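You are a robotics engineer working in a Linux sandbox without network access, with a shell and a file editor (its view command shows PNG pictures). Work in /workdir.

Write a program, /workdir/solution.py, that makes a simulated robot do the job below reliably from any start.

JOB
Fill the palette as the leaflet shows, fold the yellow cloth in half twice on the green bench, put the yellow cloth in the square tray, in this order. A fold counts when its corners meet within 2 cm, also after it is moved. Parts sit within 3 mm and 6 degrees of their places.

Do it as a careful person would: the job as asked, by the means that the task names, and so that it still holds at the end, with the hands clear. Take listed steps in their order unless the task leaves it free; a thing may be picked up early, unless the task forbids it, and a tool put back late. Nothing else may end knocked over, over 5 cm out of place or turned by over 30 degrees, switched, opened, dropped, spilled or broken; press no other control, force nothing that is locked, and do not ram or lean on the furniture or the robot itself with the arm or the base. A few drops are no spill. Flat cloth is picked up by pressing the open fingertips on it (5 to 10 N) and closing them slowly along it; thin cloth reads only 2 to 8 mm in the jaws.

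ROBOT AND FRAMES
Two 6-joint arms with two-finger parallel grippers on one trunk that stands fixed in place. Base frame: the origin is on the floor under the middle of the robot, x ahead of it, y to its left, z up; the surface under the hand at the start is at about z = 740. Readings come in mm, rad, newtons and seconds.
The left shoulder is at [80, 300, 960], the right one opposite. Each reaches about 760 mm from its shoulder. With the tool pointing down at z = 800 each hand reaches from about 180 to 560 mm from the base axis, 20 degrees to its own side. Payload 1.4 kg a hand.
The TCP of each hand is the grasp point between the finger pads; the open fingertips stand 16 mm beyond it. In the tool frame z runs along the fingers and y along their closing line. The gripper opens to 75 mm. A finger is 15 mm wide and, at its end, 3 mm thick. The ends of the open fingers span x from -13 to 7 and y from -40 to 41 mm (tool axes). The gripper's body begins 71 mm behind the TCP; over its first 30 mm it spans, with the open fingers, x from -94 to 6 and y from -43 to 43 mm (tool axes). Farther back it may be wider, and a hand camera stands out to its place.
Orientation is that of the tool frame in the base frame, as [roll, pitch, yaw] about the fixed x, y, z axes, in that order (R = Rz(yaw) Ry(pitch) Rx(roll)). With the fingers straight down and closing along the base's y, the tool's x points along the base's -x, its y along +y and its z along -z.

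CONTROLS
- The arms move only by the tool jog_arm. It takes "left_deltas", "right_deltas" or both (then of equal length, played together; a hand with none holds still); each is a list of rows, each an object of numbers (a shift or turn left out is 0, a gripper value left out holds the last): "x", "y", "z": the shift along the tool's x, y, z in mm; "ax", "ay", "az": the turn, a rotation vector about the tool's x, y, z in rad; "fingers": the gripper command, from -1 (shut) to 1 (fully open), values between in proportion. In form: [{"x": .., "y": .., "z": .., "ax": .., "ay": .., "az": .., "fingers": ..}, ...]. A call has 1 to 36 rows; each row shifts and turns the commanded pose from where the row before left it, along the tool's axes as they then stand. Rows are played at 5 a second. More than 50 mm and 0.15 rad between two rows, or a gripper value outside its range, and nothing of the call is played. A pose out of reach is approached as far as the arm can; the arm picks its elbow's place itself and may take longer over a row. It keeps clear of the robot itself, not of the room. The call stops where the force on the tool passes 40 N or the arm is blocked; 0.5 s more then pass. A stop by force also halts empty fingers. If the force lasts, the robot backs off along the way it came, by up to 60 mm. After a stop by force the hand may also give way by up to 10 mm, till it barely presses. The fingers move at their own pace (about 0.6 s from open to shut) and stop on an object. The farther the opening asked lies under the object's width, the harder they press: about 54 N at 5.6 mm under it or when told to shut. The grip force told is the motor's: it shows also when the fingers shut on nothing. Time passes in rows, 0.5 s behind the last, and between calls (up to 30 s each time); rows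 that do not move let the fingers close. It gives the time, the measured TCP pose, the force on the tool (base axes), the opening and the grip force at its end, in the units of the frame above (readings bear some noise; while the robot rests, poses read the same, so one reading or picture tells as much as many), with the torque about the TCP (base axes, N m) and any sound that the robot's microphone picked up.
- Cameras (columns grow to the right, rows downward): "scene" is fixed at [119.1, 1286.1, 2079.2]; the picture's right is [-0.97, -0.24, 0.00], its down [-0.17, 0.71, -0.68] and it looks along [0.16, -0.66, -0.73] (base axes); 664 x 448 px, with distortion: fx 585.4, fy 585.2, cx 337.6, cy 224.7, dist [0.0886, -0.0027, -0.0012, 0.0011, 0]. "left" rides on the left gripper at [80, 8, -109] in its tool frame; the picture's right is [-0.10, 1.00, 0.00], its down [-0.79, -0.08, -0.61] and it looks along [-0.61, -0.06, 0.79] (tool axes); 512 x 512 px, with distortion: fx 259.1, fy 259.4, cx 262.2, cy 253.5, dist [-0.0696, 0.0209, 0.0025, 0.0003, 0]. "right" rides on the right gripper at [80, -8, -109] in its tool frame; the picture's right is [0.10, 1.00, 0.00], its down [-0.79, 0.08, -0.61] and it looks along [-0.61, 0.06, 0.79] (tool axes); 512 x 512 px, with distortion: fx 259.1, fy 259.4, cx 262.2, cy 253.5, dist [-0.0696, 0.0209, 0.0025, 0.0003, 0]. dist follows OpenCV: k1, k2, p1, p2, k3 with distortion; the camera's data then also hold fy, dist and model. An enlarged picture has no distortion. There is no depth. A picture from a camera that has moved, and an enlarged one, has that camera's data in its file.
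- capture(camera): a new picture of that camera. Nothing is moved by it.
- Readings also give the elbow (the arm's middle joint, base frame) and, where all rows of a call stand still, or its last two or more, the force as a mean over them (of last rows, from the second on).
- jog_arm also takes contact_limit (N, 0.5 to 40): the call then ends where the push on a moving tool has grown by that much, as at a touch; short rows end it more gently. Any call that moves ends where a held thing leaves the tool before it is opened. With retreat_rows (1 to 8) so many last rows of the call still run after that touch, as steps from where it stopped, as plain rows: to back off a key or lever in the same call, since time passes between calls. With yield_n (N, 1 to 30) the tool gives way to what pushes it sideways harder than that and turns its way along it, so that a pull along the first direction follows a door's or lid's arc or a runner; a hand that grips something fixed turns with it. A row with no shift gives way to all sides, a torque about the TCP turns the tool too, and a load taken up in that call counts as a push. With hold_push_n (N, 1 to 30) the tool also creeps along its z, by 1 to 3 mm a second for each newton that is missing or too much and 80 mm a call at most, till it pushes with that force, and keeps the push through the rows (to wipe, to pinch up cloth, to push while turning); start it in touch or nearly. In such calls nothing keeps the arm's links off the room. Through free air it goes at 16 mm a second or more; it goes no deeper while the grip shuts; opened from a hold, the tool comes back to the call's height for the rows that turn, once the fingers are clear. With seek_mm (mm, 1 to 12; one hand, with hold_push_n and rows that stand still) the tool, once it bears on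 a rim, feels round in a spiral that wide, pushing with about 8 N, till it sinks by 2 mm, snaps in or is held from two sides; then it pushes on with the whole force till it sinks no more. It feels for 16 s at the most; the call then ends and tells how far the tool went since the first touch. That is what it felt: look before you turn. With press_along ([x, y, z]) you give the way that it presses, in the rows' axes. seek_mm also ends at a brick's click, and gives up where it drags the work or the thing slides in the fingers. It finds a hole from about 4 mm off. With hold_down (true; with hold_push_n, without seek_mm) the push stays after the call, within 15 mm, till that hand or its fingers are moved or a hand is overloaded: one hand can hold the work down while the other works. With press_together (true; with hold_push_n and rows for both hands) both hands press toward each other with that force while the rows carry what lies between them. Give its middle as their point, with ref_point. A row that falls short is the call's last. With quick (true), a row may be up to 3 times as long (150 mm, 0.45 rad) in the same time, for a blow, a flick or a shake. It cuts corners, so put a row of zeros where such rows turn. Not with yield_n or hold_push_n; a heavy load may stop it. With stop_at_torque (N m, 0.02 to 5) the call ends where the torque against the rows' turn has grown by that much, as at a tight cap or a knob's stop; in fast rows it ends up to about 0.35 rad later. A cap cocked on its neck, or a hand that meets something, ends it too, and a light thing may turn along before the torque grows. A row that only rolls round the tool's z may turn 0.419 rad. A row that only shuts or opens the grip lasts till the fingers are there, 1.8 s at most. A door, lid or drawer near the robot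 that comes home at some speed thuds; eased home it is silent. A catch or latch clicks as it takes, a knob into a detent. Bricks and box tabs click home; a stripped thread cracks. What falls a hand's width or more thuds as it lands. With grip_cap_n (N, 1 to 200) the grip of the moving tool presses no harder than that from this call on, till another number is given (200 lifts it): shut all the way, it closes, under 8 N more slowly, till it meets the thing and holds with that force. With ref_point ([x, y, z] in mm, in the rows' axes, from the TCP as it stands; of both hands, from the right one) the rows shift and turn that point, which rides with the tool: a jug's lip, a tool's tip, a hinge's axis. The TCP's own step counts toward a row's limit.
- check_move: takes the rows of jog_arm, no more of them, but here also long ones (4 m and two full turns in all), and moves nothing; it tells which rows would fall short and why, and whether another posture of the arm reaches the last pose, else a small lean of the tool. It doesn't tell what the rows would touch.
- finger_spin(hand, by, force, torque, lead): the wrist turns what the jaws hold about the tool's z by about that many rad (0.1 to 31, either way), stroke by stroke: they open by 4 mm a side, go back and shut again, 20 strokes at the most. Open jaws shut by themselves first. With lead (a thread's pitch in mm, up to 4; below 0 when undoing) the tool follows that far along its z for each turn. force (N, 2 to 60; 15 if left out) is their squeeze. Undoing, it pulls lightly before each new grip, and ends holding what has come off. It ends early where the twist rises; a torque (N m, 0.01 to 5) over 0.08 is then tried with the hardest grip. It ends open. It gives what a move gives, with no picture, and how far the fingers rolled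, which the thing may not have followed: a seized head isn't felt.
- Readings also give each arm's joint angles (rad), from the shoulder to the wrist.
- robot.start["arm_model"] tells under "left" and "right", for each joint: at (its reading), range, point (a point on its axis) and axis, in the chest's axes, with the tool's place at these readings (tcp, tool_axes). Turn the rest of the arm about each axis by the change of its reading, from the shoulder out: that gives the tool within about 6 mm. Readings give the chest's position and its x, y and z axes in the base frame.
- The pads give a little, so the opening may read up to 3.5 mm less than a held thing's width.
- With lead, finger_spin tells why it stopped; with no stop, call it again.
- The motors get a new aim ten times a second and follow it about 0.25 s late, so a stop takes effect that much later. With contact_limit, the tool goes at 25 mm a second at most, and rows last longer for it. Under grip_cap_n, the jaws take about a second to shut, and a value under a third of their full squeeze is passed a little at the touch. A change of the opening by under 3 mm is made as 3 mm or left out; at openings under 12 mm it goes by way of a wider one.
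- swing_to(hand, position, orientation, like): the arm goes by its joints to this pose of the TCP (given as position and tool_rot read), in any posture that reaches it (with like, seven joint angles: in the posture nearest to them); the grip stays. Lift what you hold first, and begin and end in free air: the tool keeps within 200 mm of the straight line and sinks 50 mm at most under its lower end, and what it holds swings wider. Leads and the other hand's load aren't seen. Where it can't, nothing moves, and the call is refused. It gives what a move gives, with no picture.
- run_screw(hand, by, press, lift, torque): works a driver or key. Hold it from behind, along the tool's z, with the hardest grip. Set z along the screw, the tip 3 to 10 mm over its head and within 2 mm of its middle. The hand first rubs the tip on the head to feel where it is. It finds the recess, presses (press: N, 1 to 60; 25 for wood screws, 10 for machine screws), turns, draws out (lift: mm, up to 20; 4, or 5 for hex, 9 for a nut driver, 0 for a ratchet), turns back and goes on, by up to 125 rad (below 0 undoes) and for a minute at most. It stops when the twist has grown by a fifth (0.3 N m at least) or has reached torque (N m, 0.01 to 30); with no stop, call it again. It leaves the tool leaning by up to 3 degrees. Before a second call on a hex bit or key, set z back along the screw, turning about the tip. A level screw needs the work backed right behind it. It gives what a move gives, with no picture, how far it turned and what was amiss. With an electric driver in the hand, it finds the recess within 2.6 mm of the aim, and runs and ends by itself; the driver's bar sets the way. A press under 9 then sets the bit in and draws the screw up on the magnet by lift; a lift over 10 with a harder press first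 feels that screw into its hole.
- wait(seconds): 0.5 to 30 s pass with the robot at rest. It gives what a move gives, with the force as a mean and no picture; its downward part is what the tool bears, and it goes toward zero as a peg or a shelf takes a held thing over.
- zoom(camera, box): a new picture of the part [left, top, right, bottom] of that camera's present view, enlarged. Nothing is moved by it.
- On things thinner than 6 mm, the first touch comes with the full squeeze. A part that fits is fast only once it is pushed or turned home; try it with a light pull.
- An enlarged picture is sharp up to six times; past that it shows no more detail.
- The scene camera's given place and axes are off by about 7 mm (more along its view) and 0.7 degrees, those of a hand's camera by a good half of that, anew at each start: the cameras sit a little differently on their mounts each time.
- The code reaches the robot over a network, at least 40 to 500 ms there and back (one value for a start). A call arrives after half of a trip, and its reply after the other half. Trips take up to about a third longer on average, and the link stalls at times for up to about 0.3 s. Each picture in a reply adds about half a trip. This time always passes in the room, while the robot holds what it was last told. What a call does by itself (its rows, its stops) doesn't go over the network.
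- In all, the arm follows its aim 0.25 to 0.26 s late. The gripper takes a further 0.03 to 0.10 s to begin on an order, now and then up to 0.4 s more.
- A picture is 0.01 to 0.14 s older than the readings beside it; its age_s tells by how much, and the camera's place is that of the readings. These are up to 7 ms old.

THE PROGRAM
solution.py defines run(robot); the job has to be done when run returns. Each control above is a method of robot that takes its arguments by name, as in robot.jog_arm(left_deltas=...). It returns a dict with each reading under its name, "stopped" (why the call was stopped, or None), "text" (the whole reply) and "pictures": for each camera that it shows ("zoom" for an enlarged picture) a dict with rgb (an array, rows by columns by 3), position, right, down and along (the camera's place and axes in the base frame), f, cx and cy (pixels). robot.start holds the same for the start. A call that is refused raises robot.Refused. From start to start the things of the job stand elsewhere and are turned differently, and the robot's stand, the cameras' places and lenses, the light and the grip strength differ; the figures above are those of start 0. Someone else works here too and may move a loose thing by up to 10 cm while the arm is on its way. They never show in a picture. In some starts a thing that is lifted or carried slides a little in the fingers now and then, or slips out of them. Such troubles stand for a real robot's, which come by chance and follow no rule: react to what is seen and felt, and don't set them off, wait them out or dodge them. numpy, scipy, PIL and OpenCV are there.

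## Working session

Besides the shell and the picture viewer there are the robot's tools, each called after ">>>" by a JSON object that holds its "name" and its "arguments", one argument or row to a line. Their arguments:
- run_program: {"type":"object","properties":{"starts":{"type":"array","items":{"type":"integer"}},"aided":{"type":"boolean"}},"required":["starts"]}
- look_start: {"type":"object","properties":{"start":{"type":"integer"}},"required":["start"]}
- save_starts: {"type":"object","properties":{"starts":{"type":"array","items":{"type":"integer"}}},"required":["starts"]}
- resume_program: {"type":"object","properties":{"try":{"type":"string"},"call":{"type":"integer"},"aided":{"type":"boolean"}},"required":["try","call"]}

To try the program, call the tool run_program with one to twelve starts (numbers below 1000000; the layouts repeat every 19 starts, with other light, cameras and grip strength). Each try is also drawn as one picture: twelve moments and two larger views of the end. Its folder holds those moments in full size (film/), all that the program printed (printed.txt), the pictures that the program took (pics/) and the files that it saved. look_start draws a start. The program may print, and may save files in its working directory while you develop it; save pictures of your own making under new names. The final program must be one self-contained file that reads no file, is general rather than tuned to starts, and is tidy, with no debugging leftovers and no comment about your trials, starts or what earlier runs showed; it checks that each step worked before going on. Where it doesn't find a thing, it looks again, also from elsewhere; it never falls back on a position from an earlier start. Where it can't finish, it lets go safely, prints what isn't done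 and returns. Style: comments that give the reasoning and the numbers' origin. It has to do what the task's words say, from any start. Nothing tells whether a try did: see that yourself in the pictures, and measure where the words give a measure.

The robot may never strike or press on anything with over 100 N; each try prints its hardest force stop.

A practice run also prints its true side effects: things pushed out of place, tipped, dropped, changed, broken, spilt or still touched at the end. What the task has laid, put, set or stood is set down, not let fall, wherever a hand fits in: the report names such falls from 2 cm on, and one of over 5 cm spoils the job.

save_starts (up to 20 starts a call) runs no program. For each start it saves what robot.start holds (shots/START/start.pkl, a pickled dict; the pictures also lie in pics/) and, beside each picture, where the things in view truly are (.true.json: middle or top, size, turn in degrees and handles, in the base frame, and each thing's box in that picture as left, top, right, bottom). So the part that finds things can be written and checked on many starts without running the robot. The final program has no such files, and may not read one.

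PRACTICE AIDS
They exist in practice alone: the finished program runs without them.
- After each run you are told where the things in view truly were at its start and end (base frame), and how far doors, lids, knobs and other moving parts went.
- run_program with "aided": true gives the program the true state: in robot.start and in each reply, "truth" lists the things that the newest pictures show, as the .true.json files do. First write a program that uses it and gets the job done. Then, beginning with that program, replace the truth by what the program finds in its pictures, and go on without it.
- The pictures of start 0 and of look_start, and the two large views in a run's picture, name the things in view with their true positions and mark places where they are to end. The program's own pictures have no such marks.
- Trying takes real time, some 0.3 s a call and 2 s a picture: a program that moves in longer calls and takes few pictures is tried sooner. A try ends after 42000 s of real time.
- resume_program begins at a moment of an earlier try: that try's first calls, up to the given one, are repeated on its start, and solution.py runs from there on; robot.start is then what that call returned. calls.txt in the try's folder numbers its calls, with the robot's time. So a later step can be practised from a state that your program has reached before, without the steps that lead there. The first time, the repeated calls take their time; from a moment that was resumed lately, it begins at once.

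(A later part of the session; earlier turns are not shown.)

```bash
cd /workdir && cat exp/e19.py && for s in 14 19 21; do echo "=== $s"; sed -n '/^FOLD1/,$p' runs/033_start$s/notes.txt | cut -c1-260; done
```

```text
ORDER=[0,2,4,6,7,9,10,12,14,19,21,28]; N=ORDER.index(START) if START in ORDER else 0
FOLLOW=[1.0,1.0,0.4][N%3]; DEV_ALONG=[30,42][N//2%2]; DEV_RISE=[12,32][N%2]
def DEV_HEM(corners):
    C=own(); H=C[np.argsort(C[:,2])[:2]]
    note('   hem',[(t,t-min(H,key=lambda p:norm(p-t))) for t in corners.values()],'log',len(LOG)-2)
def dev_clear(F):
    "carries pans that lie in the cloth's place onto the palette"
    rig=F.rig; a=rig.left; k=0
    for n,t in list(TRUTH.items()):
        if 'paint' not in n or t['centre'][1]>F.place[1]+SIDE/2+32 or F.bench.grid.sample(F.bench.to_cloth,np.array([t['centre']]))[0]<1 or t['centre'][1]>F.palette[1,3]-112 and t['centre'][1]>F.place[1]+SIDE/2+20: continue
        p=np.array(t['centre'],float); T=stance(F.bench,a,at_height(p,max(744,t['foot_top_z'][1]-12)),t['yaw']*DEG)
        if T is None: continue
        rig.move(a,above(a,BENCH+70),above(a,BENCH+70,T),shifted(T,UP*25),opening=42); rig.play({a:[T]},step=15); rig.fingers([a],0)
        rig.play({a:[above(a,BENCH+70),leaning(a,apply(F.palette,[-60+45*(k%3),25-50*(k//3),0])*[1,1,0]+UP*(BENCH+70),0),leaning(a,apply(F.palette,[-60+45*(k%3),25-50*(k//3),0])*[1,1,0]+UP*(BENCH+24),0)]}); rig.fingers([a],45); k+=1
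    rig.move(a,above(a)); note('cleared',k)
def stack(): 
    C=own(); return at_height(C.mean(0),BENCH)
def pat(F,arm,p,force=4):
    rig=F.rig; T=F.sideways(arm,p+UP*8,np.array([0,1.,0]))
    rig.move(arm,above(arm,BENCH+70),above(arm,BENCH+70,T),shifted(T,UP*30),opening=0); rig.move(arm,T,step=12,loaded=True)
    rig.send({arm:[{'fingers':-1.0}]*6},hold_push_n=force); arm.aim=arm.read; report('  patting'); rig.move(arm,above(arm,BENCH+60,arm.pose),step=20)
def views(F,arm,p):
    rig=F.rig
    for yaw,lean in ((0.3,0.0),(-1.3,0.35)):
        T=camera_on(arm,hand_down(yaw,lean),p,190,(0,-0.35)); T=above(arm,BENCH+60,T)
        if F.bench.allows(arm,T,BENCH+40,0.04): rig.move(arm,T,opening=JAW); rig.look(arm,p,150)
def main(rig,pal):
    LIMIT[:]=[rig.robot.time+520,3,time.time()-T0+3700]; F=Folder(rig,pal); L,R=rig.arms
    TAG[0]='room'; F.make_room(); mid=F.bench.grid.points(BENCH)[F.bench.cloth].mean(0); dev_clear(F)
    for rnd in range(5):
        TAG[0]='round%d'%rnd
        try:
            see(F,mid); holds=F.near_edge(); grips=holds and F.grips_for(holds); note('NEAR',holds is not None,grips is not None)
            if grips:
                TAG[0]='fold1'; F.take(grips,holds); mid=F.place
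                if F.fold_once(): break
                continue
            for k,(holds,way) in enumerate(F.pairs()[:8]):
                grips=F.grips_for(holds)
                if grips: break
            note('PAIR',k,way,[(bool(h.end.flat),round(float(h.end.merit),1),int(norm(own()-h.end.point).argmin()),round(norm(own()-h.end.point).min())) for h in holds.values()])
            F.take(grips,holds); F.lay_out(F.hang(F.place[0]-100*way),way); mid=F.place
        except Disturbed as e:
            note('TROUBLE',e,[(f.name,f.lineno) for f in traceback.extract_tb(e.__traceback__)][1:]); F.put_down(); mid=F.cloth.middle
    else: print('not flat'); return
    c=see(F,at_height([F.hem+80,F.place[1]],BENCH)); D=report('FOLD1'); print('rounds',rnd,'fold1',np.round(D[:2]),c.lies_as(SIDE,SIDE/2),'call',rig.robot.calls,round(time.time()-T0))
    if D[1]>60: return
    TAG[0]='fold2'; low=F.fold_again(); TAG[0]='stack'; rig.move(R,above(R),parked(R)); views(F,L,low)
    D=report('FOLD2'); print('fold2',FOLLOW,DEV_ALONG,DEV_RISE,np.round(D),'call',rig.robot.calls,round(time.time()-T0))
    if D[-1]<80:
        TAG[0]='pat'; pat(F,L,at_height(low+[14,-12,0],BENCH)); views(F,L,low); print('pat',np.round(report('PAT')))
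    TAG[0]='square'; c=see(F,low+[75,-75,0]); note('  square',c.lies_as(SIDE/2,SIDE/2))
    if D[-1]>80: return
    TAG[0]='tray'; F.put_in_tray()
    rig.move(R,above(R)); hover(rig,F.bench,R,F.tray[:3,3],330); rig.look(R,F.tray[:3,3],300); rig.look(R); print('tray',np.round(report('TRAY')),'call',rig.robot.calls)
    TAG[0]='home'; slide_tray(rig,F.bench,F.tray,F.tray_home); print('home',np.round(report('HOME')),np.round(F.tray_home[:2,3]-TRUTH['square tray']['centre'][:2]))
=== 14
FOLD1 [[333, 207, 752], [294, -99, 746], [279, -104, 741], [325, 198, 753]] d [ 12  17 299 306 309 316] 0.47 782.0
  rim left corner [ 283.4 -107.4  740. ] [4.4 0.2 0. ] rim [ 313.4 -109.1  740. ] log 38
  PLOUGH 40 slid [1.7 2.3 5.8] w 3.4 lean 0.0 -0.06 [[-13, -15, -4], [1, 11, -3], [11, 9, 11], [-13, -11, -2]] held [[13, 281, 56], [22, 3, 19], [26, -2, 9], [21, 276, 52]]
  lifted [[318, 190, 748], [296, -85, 750], [291, -81, 760], [310, 185, 750]] d [ 10  12 267 270 273 276] 0.43 782.0
  rim right corner [ 420.9 -124.1  740. ] [-18.1  -7.5   0. ] rim [ 398.9 -123.8  740. ] log 39
  PLOUGH 38 slid [-0.3  6.1 -1.2] w 3.4 lean 0.3 -0.06 [[12, -7, 1], [0, 0, 0], [1, 1, 0], [12, -6, 0]] held [[73, 278, 83], [101, 13, 41], [109, 20, 34], [80, 274, 83]]
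  close [[324, 188, 745], [302, 161, 791], [298, 165, 801], [321, 181, 744]] d [ 8 11 54 58 64 66] 0.21 812.0
   lower [296.9 208.4 746. ] seen [324.9 186.9 746. ] log 40
  over [[335, 190, 744], [332, 161, 758], [328, 166, 768], [329, 181, 741]] d [11 12 26 31 32 35] 0.21 784.0
   tips [array([353.7, 158.4, 759.9]), array([439.8, 153.4, 761.6])]
  open [[336, 189, 745], [336, 164, 761], [337, 164, 775], [330, 180, 741]] d [12 14 26 30 38 39] 0.24 782.0
  free [[335, 189, 743], [343, 191, 770], [339, 186, 771], [329, 180, 741]] d [ 6 11 28 28 32 34] 0.26 772.0
FOLD2 [[335, 189, 741], [336, 212, 761], [341, 189, 765], [329, 180, 741]] d [11 24 25 28 30 38] 0.27 772.0
  patting [[335, 189, 741], [330, 215, 757], [329, 195, 745], [329, 180, 740]] d [ 9 11 16 23 31 39] 0.27 771.0
PAT [[335, 189, 741], [334, 214, 760], [330, 196, 754], [329, 180, 741]] d [11 16 19 21 31 39] 0.27 771.0
SEEN [[335, 189, 741], [334, 214, 760], [330, 196, 754], [329, 180, 741]] d [11 16 19 21 31 39] 0.27 771.0
  area 0.28 True [176.  165.6 176.  165.6] call 219 log 51 t 333.1
     [465.4 189.9] h 7 doubt 1.3 true 130
     [291.9  48.1] h 2 doubt 0.8 true 137
     [454.3  36.8] h -0 doubt 0.8 true 190
     [337.4 218.8] h 8 doubt 1.5 true 6
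     [295.3  77.3] h 0 doubt 580.1 true 108
  square True
  rim right corner [367.8  35.  740. ] [0. 0. 0.] rim [369.1  42.9 740. ] log 51
  PLOUGH 44 slid [ 5.1 14.7 -0.9] w 4.2 lean 0.0 -0.16 [[-7, -10, 0], [-10, -10, 0], [-8, -9, 2], [-6, -11, 0]] held [[65, 94, 35], [73, 122, 22], [73, 104, 22], [68, 84, 33]]
  rim right corner [367.8  35.  740. ] [0. 0. 0.] rim [370.5  51.7 740. ] log 52
  PLOUGH 50 slid [ 5.2 15.8 -0.7] w 9.5 lean 0.0 -0.16 [[-5, -13, 0], [-8, -13, 0], [-6, -13, 0], [-4, -14, 0]] held [[71, 74, 31], [83, 100, 17], [81, 83, 17], [73, 62, 28]]
  lifted [[319, 168, 741], [311, 193, 759], [311, 176, 756], [315, 157, 741]] d [12 17 19 25 32 40] 0.22 778.0
  wall [[312, -117, 741], [300, -94, 757], [304, -110, 758], [311, -125, 741]] d [ 8 17 20 24 30 37] 0.2 827.0
  laid [[320, -240, 747], [304, -221, 768], [299, -241, 767], [299, -239, 752]] d [15 21 22 25 29 33] 0.22 788.0
   tips [ 369.  -347.4  762. ] tray [ 370. -291.  745.] [368.0, -286.0, 755.0] w 8.7
TRAY [[320, -238, 747], [303, -219, 767], [299, -238, 766], [299, -237, 752]] d [14 19 22 24 28 32] 0.25 775.0
HOME [[302, -174, 747], [281, -157, 766], [281, -177, 766], [280, -175, 753]] d [13 20 22 23 28 33] 0.25 775.0
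=== 19
FOLD1 [[291, 168, 751], [290, -140, 747], [275, -139, 741], [299, 170, 741]] d [ 13  16 308 308 310 310] 0.51 762.0
  rim left corner [ 278.8 -138.6  740. ] [ 1.4 11.6  0. ] rim [ 308.7 -144.2  740. ] log 34
  PLOUGH 40 slid [2.8 0.5 6.5] w 8.7 lean 0.2 -0.01 [[-10, -10, -3], [-2, -6, 5], [10, -12, 0], [-6, -7, 0]] held [[42, 285, 34], [22, -16, 4], [27, -22, 13], [32, 290, 44]]
  lifted [[281, 158, 748], [301, -117, 766], [286, -122, 759], [293, 163, 741]] d [ 15  17 276 280 281 286] 0.47 767.0
  rim right corner [ 418.1 -152.   740. ] [-22.2   0.4   0. ] rim [ 396.1 -149.1  740. ] log 35
  PLOUGH 38 slid [-1.6 17.8 -0. ] w 4.2 lean 0.3 -0.01 [[6, 0, 0], [0, 0, 0], [0, 0, 0], [4, -1, 0]] held [[97, 270, 89], [98, 3, 20], [111, -3, 32], [85, 273, 93]]
  close [[284, 157, 743], [307, 121, 806], [297, 117, 804], [297, 162, 741]] d [11 14 74 76 77 77] 0.25 816.0
   lower [293.  169.1 746.3] seen [284.7 158.7 746.3] log 36
  over [[279, 157, 745], [300, 132, 776], [297, 130, 775], [296, 162, 741]] d [ 4 18 44 45 46 47] 0.25 779.0
   tips [array([315.8, 130.9, 759.5]), array([400.7, 128.8, 759. ])]
  open [[280, 157, 743], [288, 151, 779], [282, 131, 752], [296, 162, 741]] d [17 28 34 36 37 40] 0.25 779.0
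  free [[279, 157, 741], [284, 169, 760], [281, 137, 752], [294, 163, 741]] d [16 22 23 23 31 33] 0.26 768.0
FOLD2 [[279, 157, 741], [284, 169, 760], [281, 137, 752], [294, 163, 741]] d [16 22 23 23 31 33] 0.26 768.0
  patting [[279, 156, 742], [282, 172, 751], [281, 138, 752], [292, 163, 741]] d [15 17 19 21 29 34] 0.26 768.0
PAT [[279, 156, 741], [282, 171, 755], [280, 137, 752], [292, 163, 741]] d [15 19 21 22 31 34] 0.26 768.0
SEEN [[279, 156, 741], [282, 171, 755], [280, 137, 752], [292, 163, 741]] d [15 19 21 22 31 34] 0.26 768.0
  area 0.27 True [164. 170. 164. 170.] call 217 log 47 t 369.9
     [284.  174.9] h 9 doubt 1.3 true 4
     [438.  161.1] h 9 doubt 6.7 true 146
     [446.1  18.3] h 11 doubt 0.7 true 204
     [290.7   6.7] h 8 doubt 3.4 true 131
     [422.  165.5] h 18 doubt 8.2 true 130
     [282.7  28.6] h 0 doubt 14.3 true 108
  square True
  rim right corner [365.   8. 740.] [0. 0. 0.] rim [365.   11.6 740. ] log 47
  PLOUGH 44 slid [ 5.1 26.7 -0.7] w 11.8 lean 0.0 0.0 [[-8, 1, 0], [-8, 2, 0], [-6, 3, -1], [-8, 2, 0]] held [[100, 100, 33], [97, 119, 23], [97, 85, 20], [87, 108, 35]]
  lifted [[272, 156, 741], [274, 172, 755], [275, 141, 753], [285, 165, 741]] d [16 19 19 21 29 31] 0.23 775.0
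  wall [[287, -105, 741], [293, -95, 757], [286, -121, 753], [302, -99, 741]] d [16 19 20 20 27 30] 0.21 822.0
  laid [[287, -232, 746], [290, -225, 761], [282, -253, 762], [303, -224, 746]] d [17 18 20 27 29 39] 0.24 787.0
   tips [ 361.3 -368.6  761.8] tray [ 361. -312.  745.] [362.0, -312.0, 755.0] w 8.4
TRAY [[287, -232, 746], [290, -225, 760], [282, -253, 762], [303, -224, 746]] d [16 18 19 27 29 39] 0.26 771.0
HOME [[245, -223, 746], [247, -217, 760], [242, -245, 762], [259, -214, 746]] d [15 17 19 27 29 39] 0.26 771.0
=== 21
FOLD1 [[298, 176, 747], [288, -134, 748], [269, -139, 741], [289, 167, 759]] d [ 17  21 301 307 310 316] 0.5 763.0
  rim left corner [ 271.2 -141.7  740. ] [-0.4  0.2  0. ] rim [ 313.1 -144.   740. ] log 34
  PLOUGH 40 slid [5.4 6.9 7.3] w 2.9 lean 0.2 -0.04 [[-4, -13, 1], [9, 5, 24], [37, 11, 24], [-7, -13, 0]] held [[45, 282, 41], [16, -3, -13], [9, -3, -4], [54, 274, 26]]
  lifted [[294, 163, 748], [309, -78, 765], [310, -97, 771], [282, 154, 759]] d [ 19  20 234 242 253 262] 0.47 771.0
  rim right corner [ 408.  -145.8  740. ] [-20.    2.6   0. ] rim [ 385.8 -149.   740. ] log 35
  PLOUGH 38 slid [ 0.5 16.  -0.6] w 3.1 lean 0.3 -0.04 [[8, -3, 0], [0, 0, 0], [0, 0, 0], [8, -2, 0]] held [[84, 271, 85], [83, 40, 24], [83, 24, 15], [99, 264, 77]]
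  close [[300, 160, 748], [320, 156, 802], [321, 135, 813], [289, 151, 759]] d [18 24 53 58 65 73] 0.24 823.0
   lower [301.2 176.5 755.3] seen [298.6 163.4 755.3] log 36
  over [[296, 161, 746], [325, 163, 773], [317, 142, 779], [282, 154, 747]] d [16 23 40 43 49 51] 0.24 786.0
   tips [array([344.4, 133.3, 760.1]), array([411.9, 131.4, 757.1])]
  open [[296, 161, 745], [333, 168, 764], [316, 151, 777], [282, 154, 746]] d [16 27 39 42 46 56] 0.24 785.0
  free [[288, 158, 748], [314, 184, 746], [302, 165, 760], [282, 154, 746]] d [ 7 20 26 27 37 44] 0.27 770.0
FOLD2 [[288, 158, 748], [314, 184, 746], [302, 165, 760], [282, 154, 746]] d [ 7 20 26 27 37 44] 0.27 770.0
  patting [[282, 158, 742], [306, 192, 741], [300, 165, 743], [281, 154, 741]] d [ 4 19 22 28 42 45] 0.28 763.0
PAT [[282, 159, 744], [306, 192, 748], [301, 174, 750], [281, 154, 742]] d [ 5 19 25 29 41 46] 0.28 761.0
SEEN [[282, 159, 744], [306, 192, 748], [301, 174, 750], [281, 154, 742]] d [ 5 19 25 29 41 46] 0.28 761.0
  area 0.29 True [174. 168. 174. 168.] call 223 log 47 t 312.7
     [450.7 176.4] h 1 doubt 0.4 true 145
     [284.3  17.8] h 9 doubt 0.5 true 136
     [307.8 192.9] h 3 doubt 0.8 true 2
     [443.5  18.8] h 11 doubt 1.8 true 211
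     [282.1 158.8] h 1 doubt 1.2 true 0
  square True
  rim right corner [366.  16. 740.] [0. 0. 0.] rim [366.   18.9 740. ] log 47
  PLOUGH 44 slid [ 4.6 25.9 -0.6] w 9.1 lean 0.0 0.0 [[-20, -15, -1], [-30, -10, 0], [-23, -10, 2], [-19, -14, -1]] held [[109, 81, 28], [96, 120, 31], [94, 103, 23], [109, 77, 30]]
  lifted [[262, 148, 746], [282, 184, 747], [285, 165, 755], [262, 145, 742]] d [ 5 21 30 33 41 44] 0.25 772.0
  wall [[291, -113, 746], [317, -88, 745], [308, -108, 748], [290, -116, 742]] d [ 5 18 21 22 36 39] 0.22 824.0
  laid [[296, -233, 750], [320, -218, 755], [310, -244, 762], [297, -234, 748]] d [ 2 21 22 29 29 29] 0.25 786.0
   tips [ 373.3 -372.8  763.8] tray [ 370. -315.  745.] [367.0, -312.0, 755.0] w 8.6
TRAY [[296, -233, 750], [320, -218, 754], [311, -244, 762], [297, -234, 748]] d [ 2 22 22 29 29 29] 0.27 773.0
HOME [[252, -146, 750], [275, -129, 754], [268, -156, 762], [253, -147, 748]] d [ 2 22 22 29 29 29] 0.27 770.0
```

```bash
cd /workdir && for s in 0 4 28; do echo "=== $s"; sed -n '/^FOLD1/,$p' runs/033_start$s/notes.txt | cut -c1-240; done; cat exp/show.py; cat exp/cl.py; cat src/35_bench.py
```

```text
=== 0
FOLD1 [[290, 174, 751], [267, -129, 745], [260, -132, 742], [306, 176, 741]] d [  8  19 304 308 308 311] 0.48 760.0
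  rim left corner [ 257.1 -133.2  740. ] [-2.3  6.1  0. ] rim [ 286.9 -136.8  740. ] log 34
  PLOUGH 40 slid [3.8 7.7 5.8] w 3.1 lean 0.1 -0.07 [[-11, -13, -2], [5, 9, 13], [15, 12, 14], [-5, -11, 0]] held [[34, 272, 45], [18, -4, 1], [16, -4, 3], [14, 277, 56]]
  lifted [[279, 161, 749], [277, -91, 761], [279, -93, 761], [301, 165, 741]] d [  3  24 252 254 258 260] 0.44 776.0
  rim right corner [ 410.7 -130.2  740. ] [-2.6 19.4  0. ] rim [ 388.4 -133.7  740. ] log 35
  PLOUGH 38 slid [-3.1 17.9  0.6] w 2.8 lean 0.3 -0.07 [[6, -1, -1], [0, 0, 0], [0, 0, 0], [5, -3, 0]] held [[105, 251, 88], [111, 6, 32], [109, 4, 31], [83, 253, 89]]
  rim right corner [ 411.7 -125.2  740. ] [1. 5. 0.] rim [ 389.3 -129.4  740. ] log 36
  PLOUGH 44 slid [-4.1 18.9  1. ] w 2.4 lean 0.3 -0.07 [[1, -1, 0], [0, 0, 0], [0, 0, 0], [0, 0, 0]] held [[103, 241, 91], [110, -2, 32], [108, -4, 31], [82, 244, 91]]
  rim right corner [ 405.9 -124.5  740. ] [-5.8  0.7  0. ] rim [ 383.3 -131.4  740. ] log 37
  PLOUGH 50 slid [-3.7 23.7  0.9] w 2.8 lean 0.3 -0.07 [[1, 0, 0], [0, 0, 0], [0, 0, 0], [1, 0, 0]] held [[98, 235, 89], [105, -7, 29], [103, -9, 28], [77, 238, 89]]
=== 4
FOLD1 [[316, 111, 769], [287, -184, 748], [282, -187, 747], [301, 120, 741]] d [  6  33 297 301 304 308] 0.51 769.0
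  rim left corner [ 289.5 -192.4  740. ] [5.9 1.7 0. ] rim [ 331.3 -197.   740. ] log 51
  PLOUGH 40 slid [14.4 -7.1  8.8] w 2.5 lean 0.45 -0.36 [[-8, -37, -2], [29, -25, 23], [38, -21, 18], [-3, -35, 0]] held [[122, 235, -37], [11, -24, -19], [11, -22, -11], [146, 239, -20]]
  call 259 jog_arm None [('left hand out of reach, approached as far as the arm can', "row 1 (row 1: the arm can't take that pose from this posture; short by 0.0 mm and 0.087 rad)")]
  rim left corner [ 297.8 -192.2  740. ] [8.3 0.3 0. ] rim [ 339.1 -204.5  740. ] log 52
  PLOUGH 46 slid [13.4 -7.2  8.6] w 4.2 lean 0.55 -0.21 [[0, -2, 0], [13, -20, 0], [24, -20, 16], [1, -2, 0]] held [[90, 253, -30], [44, -4, -17], [15, -21, -23], [114, 259, -14]]
=== 28
FOLD1 [[288, 172, 745], [278, -137, 747], [267, -144, 741], [275, 171, 742]] d [ 13  14 308 309 315 317] 0.51 759.0
  rim left corner [ 269.3 -144.4  740. ] [0.2 1.4 0. ] rim [ 311.3 -145.5  740. ] log 34
  PLOUGH 40 slid [ 8.2 -3.1 12.6] w 2.4 lean 0.2 -0.02 [[-15, -25, 2], [17, -18, 13], [19, -11, 0], [-7, -19, -1]] held [[60, 277, 42], [22, -19, 0], [35, -22, 17], [67, 282, 47]]
  rim left corner [ 263.5 -144.2  740. ] [-5.8  0.2  0. ] rim [ 305.5 -143.4  740. ] log 35
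  PLOUGH 46 slid [3.3 1.1 7.4] w 3.5 lean 0.15 -0.02 [[1, 0, 0], [12, 3, 18], [19, 6, 21], [1, 0, 0]] held [[48, 268, 45], [27, -5, -10], [28, -11, -4], [54, 272, 51]]
  lifted [[275, 145, 747], [293, -107, 776], [289, -117, 776], [271, 150, 741]] d [  9  11 254 260 264 270] 0.45 776.0
import sys,glob,pickle
sys.path.insert(0,'/workdir/exp'); from sheet import sheet
# show.py RUNNO "ids" cols size [starts]
ims=[];tags=[]
for r in sorted(glob.glob(f'/workdir/runs/{int(sys.argv[1]):03d}_*')):
    if len(sys.argv)>5 and r.split('start')[-1] not in sys.argv[5].split(','): continue
    L=pickle.load(open(r+'/log.pkl','rb')); n=len(L)
    for i in eval(sys.argv[2]):
        if -n<=i<n: ims.append(L[i]['pic']['rgb'][:,:,::-1]); tags.append(f"s{r.split('start')[-1]} {i%n} {L[i]['cam'][0]} {L[i]['tag']}")
sheet(ims,int(sys.argv[3]),int(sys.argv[4]),tags=tags)
def report(tag):
    C=own(); t=TRUTH['yellow cloth']; D=sorted(norm(C[i]-C[j]) for i in range(4) for j in range(i))
    note(tag,C.astype(int).tolist(),'d',np.round(D).astype(int),t['lies_open'],t['top_z'])
    return D
def DEV_PANS(points):
    return np.any([norm(points[...,:2]-t['centre'][:2])<18 for k,t in TRUTH.items() if 'paint' in k],axis=0)
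def see(F,mid):
    F.cloth=c=see_cloth(F.rig,mid); f=c.frame(); report('SEEN')
    note('  area %.2f'%(c.area/SIDE**2),c.whole,norm(f-np.roll(f,1,0)),'call',F.rig.robot.calls,'log',len(LOG),'t',F.rig.robot.time)
    for k in c.corners: note('    ',k.point[:2],'h %.0f doubt %.1f true %.0f'%(k.height,k.doubt,norm(own()[:,:2]-k.point[:2]).min()))
    return c
import json
RNG=np.random.default_rng(START+1000*int(os.path.basename(os.getcwd())[:3]) if START>=0 else 0)
def DEV_PINCH(layers,corner):
    o,w=[[(-6,42),(8,32),(8,44)],[(-10,46),(8,40)],None,[(-12,62),(8,50)]][layers-1][RNG.integers(3 if layers==1 else 2)]
    return o,w,float(RNG.choice([5,9]))
def DEV_TRIAL(arm,corner,point,inward,**k):
    C=own(); s=np.sign(arm.pose[:3,1]@inward) or 1; H=apply(inverse(arm.pose),C)*[1,s,1]; H=H[np.argsort(norm(H))][:k['layers']]
    k=dict(k,tag=TAG[0],arm=arm.name[0],x=point[0],y=point[1],doubt=corner.doubt,w1=arm.width,log=len(LOG)-1)
    k={a:(round(float(b),1) if not isinstance(b,str) else b) for a,b in k.items()}; k['held']=H.round().astype(int).tolist()
    print(json.dumps(k),file=open('trials.txt','a')); note('  pinch',k['arm'],k['outer'],k['open'],k['force'],'w',k['w0'],k['w1'],k['held'])
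class TrueCorner:
    def __init__(s,p,mid): s.point=at_height(p,BENCH); s.inward=unit(at_height(mid-p,0)); s.height=0; s.doubt=0
def true_flat():
    C=own(); S=norm(C-np.roll(C,1,0)); m=C.mean(0)
    if S.min()<275 or TRUTH['yellow cloth']['lies_open']<0.92 or C[:,2].max()>756: return None
    C=sorted(C,key=lambda c:heading(c-m))
    return [TrueCorner(c,m) for c in C] if abs(heading(C[1]-C[0]))<0.3 else None


# ------------------------------------------------------------------ the bench

# Under white light the bench has a hue of 85 to 110 degrees and a saturation near 0.18; board
# and tray have 30 to 35 and 0.4 to 0.55, the cloth 37 to 50 (60 in a glare) and 0.6 or more.
TIPS = np.array([1.0, 0.0, 16.0])  # the middle of the fingertips' ends, in tool axes


def hue_and_saturation(colour):
    hsv = cv2.cvtColor(np.asarray(colour, np.float32).reshape(-1, 1, 3), cv2.COLOR_RGB2HSV).reshape(np.shape(colour))
    return hsv[..., 0], hsv[..., 1]


def materials(view):
    """Masks of the bench's green, of wood and of the cloth's yellow."""
    hue, saturation = hue_and_saturation(blur(view.colour, 0.7))
    clear = view.clear_of_hand()
    green = (hue > 62) & (hue < 135) & (saturation > 0.085) & (saturation < 0.32)
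    yellow = (hue < 64) & (saturation > np.interp(hue, [33, 38, 50], [1.0, 0.55, 0.38]))
    wood = (hue > 27) & (hue < 42) & (saturation > 0.25) & (saturation < 0.66) & ~yellow
    return green & clear, wood & clear, yellow & clear


def depth_inside(mask, cell):
    """How far (mm) each cell of a mask lies from its edge."""
    return cv2.distanceTransform(mask.astype(np.uint8), cv2.DIST_L2, cv2.DIST_MASK_PRECISE) * cell


def largest_part(mask):
    labels, count = ndimage.label(mask)
    return labels == np.bincount(labels.ravel(), minlength=2)[1:].argmax() + 1


def on_tips(point, R):
    """The TCP pose that puts the fingertips at a point."""
    return pose(point - R @ TIPS, R)


def tips_of(T):
    return apply(T, TIPS)


class Bench:
    """Maps of the bench, from pictures that both hands take from high above it."""

    grid = Grid((100, -600), (860, 760), 3.0)

    def __init__(self, views, palette):
        self.views, grid = views, self.grid
        votes = np.zeros((5,) + grid.shape)
        for view in views:
            green, wood, yellow = materials(view)
            # At half a pan's height, a cell is free air if bench or board shows behind it.
            for index, (mask, height) in enumerate([(green, 0), (wood, 9), (yellow, 5), (green | wood, 14), (view.clear_of_hand(), 14)]):
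                votes[index] += view.from_above(mask, grid, BENCH + height)
        green, self.wood, yellow, free = votes[:4] > 0.5 * np.maximum(votes[4], 1)
        self.bare = ndimage.binary_opening(votes[0] > 0.5, iterations=2)
        self.cloth = largest_part(ndimage.binary_opening(yellow, iterations=2))
        self.to_cloth = depth_inside(~self.cloth, grid.cell)
        points = grid.points(PALETTE_TOP)
        local = apply(inverse(palette), points)
        self.palette = within(local[..., 0], local[..., 1], np.add(PALETTE_HALF, 4))
        x, y = points[..., 0], points[..., 1]
        self.near = np.percentile(np.where(green, x, np.inf).min(1)[green.any(1)], 30)
        self.right_end = np.percentile(np.where(green, y, np.inf).min(0)[green.any(0)], 30)
        # All else that stands there is either large, as the leaflet and the shelves are, or may be a pan.
        standing = ~free & ~self.palette & (self.to_cloth > 6)
        solid = depth_inside(depth_inside(~standing, grid.cell) < 7, grid.cell) > 40
        self.large = depth_inside(~solid, grid.cell) < 36
        self.small = standing & ~self.large & (x > self.near)
        self.far = ndimage.minimum_filter1d(np.where(self.large & (x > 450), x, x.max()).min(1), 11)

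    def has_room(self, points):
        """Whether points are clear of what stands at the back; the leaflet leans back by 0.73 mm a mm."""
        far = np.interp(points[:, 1], self.grid.low[1] + np.arange(len(self.far)) * self.grid.cell, self.far)
        return np.all(points[:, 0] < far + 0.6 * (points[:, 2] - BENCH))

    def allows(self, arm, T, floor=BENCH + 30, margin=0.05, opening=JAW):
        """Whether the arm reaches T, with the hand's body above `floor` and all of the hand in free room."""
        body = apply(T, hand_points(opening)[4:])
        return body[:, 2].min() > floor and hand_is_clear(arm, T, BENCH - 25, margin, opening) and self.has_room(body)


def survey(rig, palette):
    """Looks over the whole bench with both hands, near to far, and parks them."""
    views = []
    rig.move_both({arm: [above(arm)] for arm in rig.arms}, opening=JAW)
    for x, z, lean in ((250, 1020, 0.0), (380, 1000, 0.15), (460, 1020, 0.42)):
        rig.move_both({arm: [pose([x, y, z], hand_down(0, lean))] for arm, y in zip(rig.arms, (330, -180))})
        views += [rig.look(arm) for arm in rig.arms]
    rig.move(rig.right, parked(rig.right))
    return Bench(views, palette)


def above(arm, height=BENCH + 130, T=None):
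    """A pose, or the present one, raised till the fingertips are at a height; far out it also draws back."""
    low = arm.goal if T is None else T
    T = shifted(low, UP * max(0, height - tips_of(low)[2]))
    while arm.slack(T) < 0.02 and norm(T[:2, 3] - arm.base[:2]) > 300:
        T = shifted(T, -5 * level(heading(T[:3, 3] - arm.base)))
    return T if arm.slack(T) >= 0 else arm.within_reach(low)


def draw_back(rig):
    """Raises both hands, and takes those that are near the middle out toward their own sides."""
    rig.move_both({arm: [above(arm, BENCH + 100)] for arm in rig.arms})
    rig.move_both({arm: [above(arm, BENCH + 130, shifted(arm.goal, [0, arm.side * max(0, 200 - arm.side * arm.goal[1, 3]), 0]))] for arm in rig.arms})


def hover(rig, bench, arm, point, distance, turn=0.0):
    """Brings a hand's camera to look at a point from as steeply above as it gets; tells whether it could."""
    outward = heading(point - arm.base)
    for lean in np.arange(0, 0.9, 0.08):
        for yaw in (turn, turn + 0.9, turn - 0.9, 1.7, -1.7):
            T = camera_on(arm, hand_down(outward + yaw, lean, outward), point, distance, (0, -0.55))
            if tips_of(T)[2] > BENCH + 70 and bench.allows(arm, T, BENCH + 90, 0.08):
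                rig.move(arm, above(arm, min(tips_of(T)[2], BENCH + 100)), T)
                return True
    return False


def leaning(arm, tips, yaw, margin=0.08):
    """The fingertips at a point, the hand turned to `yaw` and leant outward no more than the reach needs."""
    for lean in np.arange(0, 1.5, 0.05):
        T = on_tips(tips, hand_down(yaw, lean, heading(tips - arm.base)))
        if arm.slack(T) > margin:
            return T
    raise Disturbed("a point is out of reach")


def yaw_of(T):
    return heading(np.cross(T[:3, 1], UP))


def stances(bench, arm, tips, across):
    """The poses with the fingertips on a point and the jaws closing along a heading, each with its cost."""
    for yaw in (across - np.pi / 2, across + np.pi / 2):
        for lean in np.arange(-0.49, 0.71, 0.07):
            T = on_tips(tips, hand_down(yaw, lean))
            if bench.allows(arm, T, BENCH + 25, 0.07) and arm.slack(shifted(T, UP * 35)) > 0.02:
                yield abs(lean) + 0.2 * abs(arm.joints(T)[5]), T


def stance(bench, arm, tips, across):
    return min(stances(bench, arm, tips, across), key=lambda each: each[0], default=(0, None))[1]


def pitched(T, way, angle):
    """A pose turned about its fingertips, so that the hand leans toward a level direction."""
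    return on_tips(tips_of(T), rot(np.cross(UP, way) * angle) @ T[:3, :3])


def tilt_for(step, opening):
    """The tilt at which one fingertip stands `step` mm lower than the other; by 0.17 rad the cloth is caught."""
    return min(np.arctan2(step, opening + 3), 0.17)


def pinch(rig, arm, T, opening, force, way=None, step=0.0):
    """Presses the open fingertips on cloth from close above, and shuts them slowly along it.

    A level hand takes only the top layer. To take all layers at a rim that is `step` mm thick, the
    outer finger is kept that much lower, on the bench, and ploughs `way` toward the inner one.
    """
    way = level(heading(T[:3, 1])) if way is None else way
    T = pitched(T, -way, tilt_for(step, opening))
    rig.move(arm, shifted(T, UP * 10), step=20, opening=opening)
    rig.settle({arm: shifted(T, UP * 10)}, 1.5, 3)
    rig.play({arm: [shifted(T, -UP * 2)]}, step=6)
    down, forward, axis = np.array([-UP, way * (step > 0) * FOLLOW, np.cross(way, UP)]) @ T[:3, :3]

    def press(widths, turns):
        rows = [row(forward * go / 2, axis * turn, width) for width, turn, go in zip(widths, turns, -np.diff(widths, prepend=widths[0]))]
        return rig.send({arm: rows}, hold_push_n=force, press_along=down.tolist(), ref_point=TIPS.tolist())

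    press([opening] * 7, [0] * 7)  # the soft joints take two seconds to build up the push, and tilt the hand as they do
    for _ in range(3):
        widths = [opening, *np.linspace(opening, 0, int(opening / 4) + 1), 0]  # the jaws mangle steps under 3 mm
        tilt = np.arcsin(arm.pose[2, 1] * np.sign(arm.pose[:3, 1] @ way))
        stopped = press(widths, np.diff([tilt] + [tilt_for(step, width) for width in widths]))
        # The robot takes a ridge that shifts in the jaws for a thing that it has lost, and stops.
        if "left the tool" not in (stopped or ""):
            break
        opening = arm.width
    arm.opening, arm.aim = 0, arm.read


def draw_cloth_aside(rig, bench, height):
    """Takes the cloth where it is widest, and draws it to a bare place away from the pans."""
    grid, points = bench.grid, bench.grid.points(BENCH)
    middle = points[np.unravel_index(depth_inside(bench.cloth, grid.cell).argmax(), grid.shape)]
    taken = depth_inside(bench.bare | (bench.to_cloth < 12), grid.cell) < 12
    # A hidden pan most likely lies under the cloth's side that is toward the palette.
    cost = 2.0 * taken + (bench.to_cloth < 35) * np.clip(0.3 + (points[..., 1] - middle[1]) / 100, 0, 1.5)
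    moves = []
    for by in (length * level(angle) for length in (70, 100, 130) for angle in np.arange(0, 2 * np.pi, 0.25)):
        for arm in rig.arms:
            if norm((middle + by - arm.base)[:2]) < 540 and 270 < (middle + by)[0] < 510:
                moves.append((grid.sample(cost, points[bench.cloth] + by).mean() + norm(middle - arm.base) / 5000, arm, by))
    _, arm, by = min(moves, key=lambda move: move[0], default=(0, None, None))
    T = arm and stance(bench, arm, middle, heading(cv2.PCACompute(points[bench.cloth], None)[1][0]) + np.pi / 2)
    if T is None:
        raise Disturbed("the hand can't get at the cloth")
    note('aside', arm.name, middle, by)
    rig.move(rig.other(arm), above(rig.other(arm)), parked(rig.other(arm)))
    rig.move(arm, above(arm), above(arm, BENCH + 90, T), opening=55)
    pinch(rig, arm, T, 55, 5.0)
    rig.play({arm: [leaning(arm, middle + share * by + UP * z, yaw_of(T)) for share, z in ((0, height), (1, height), (1, 12))]}, step=25)
    rig.fingers([arm], 55)
    rig.move(arm, above(arm), parked(arm))
```

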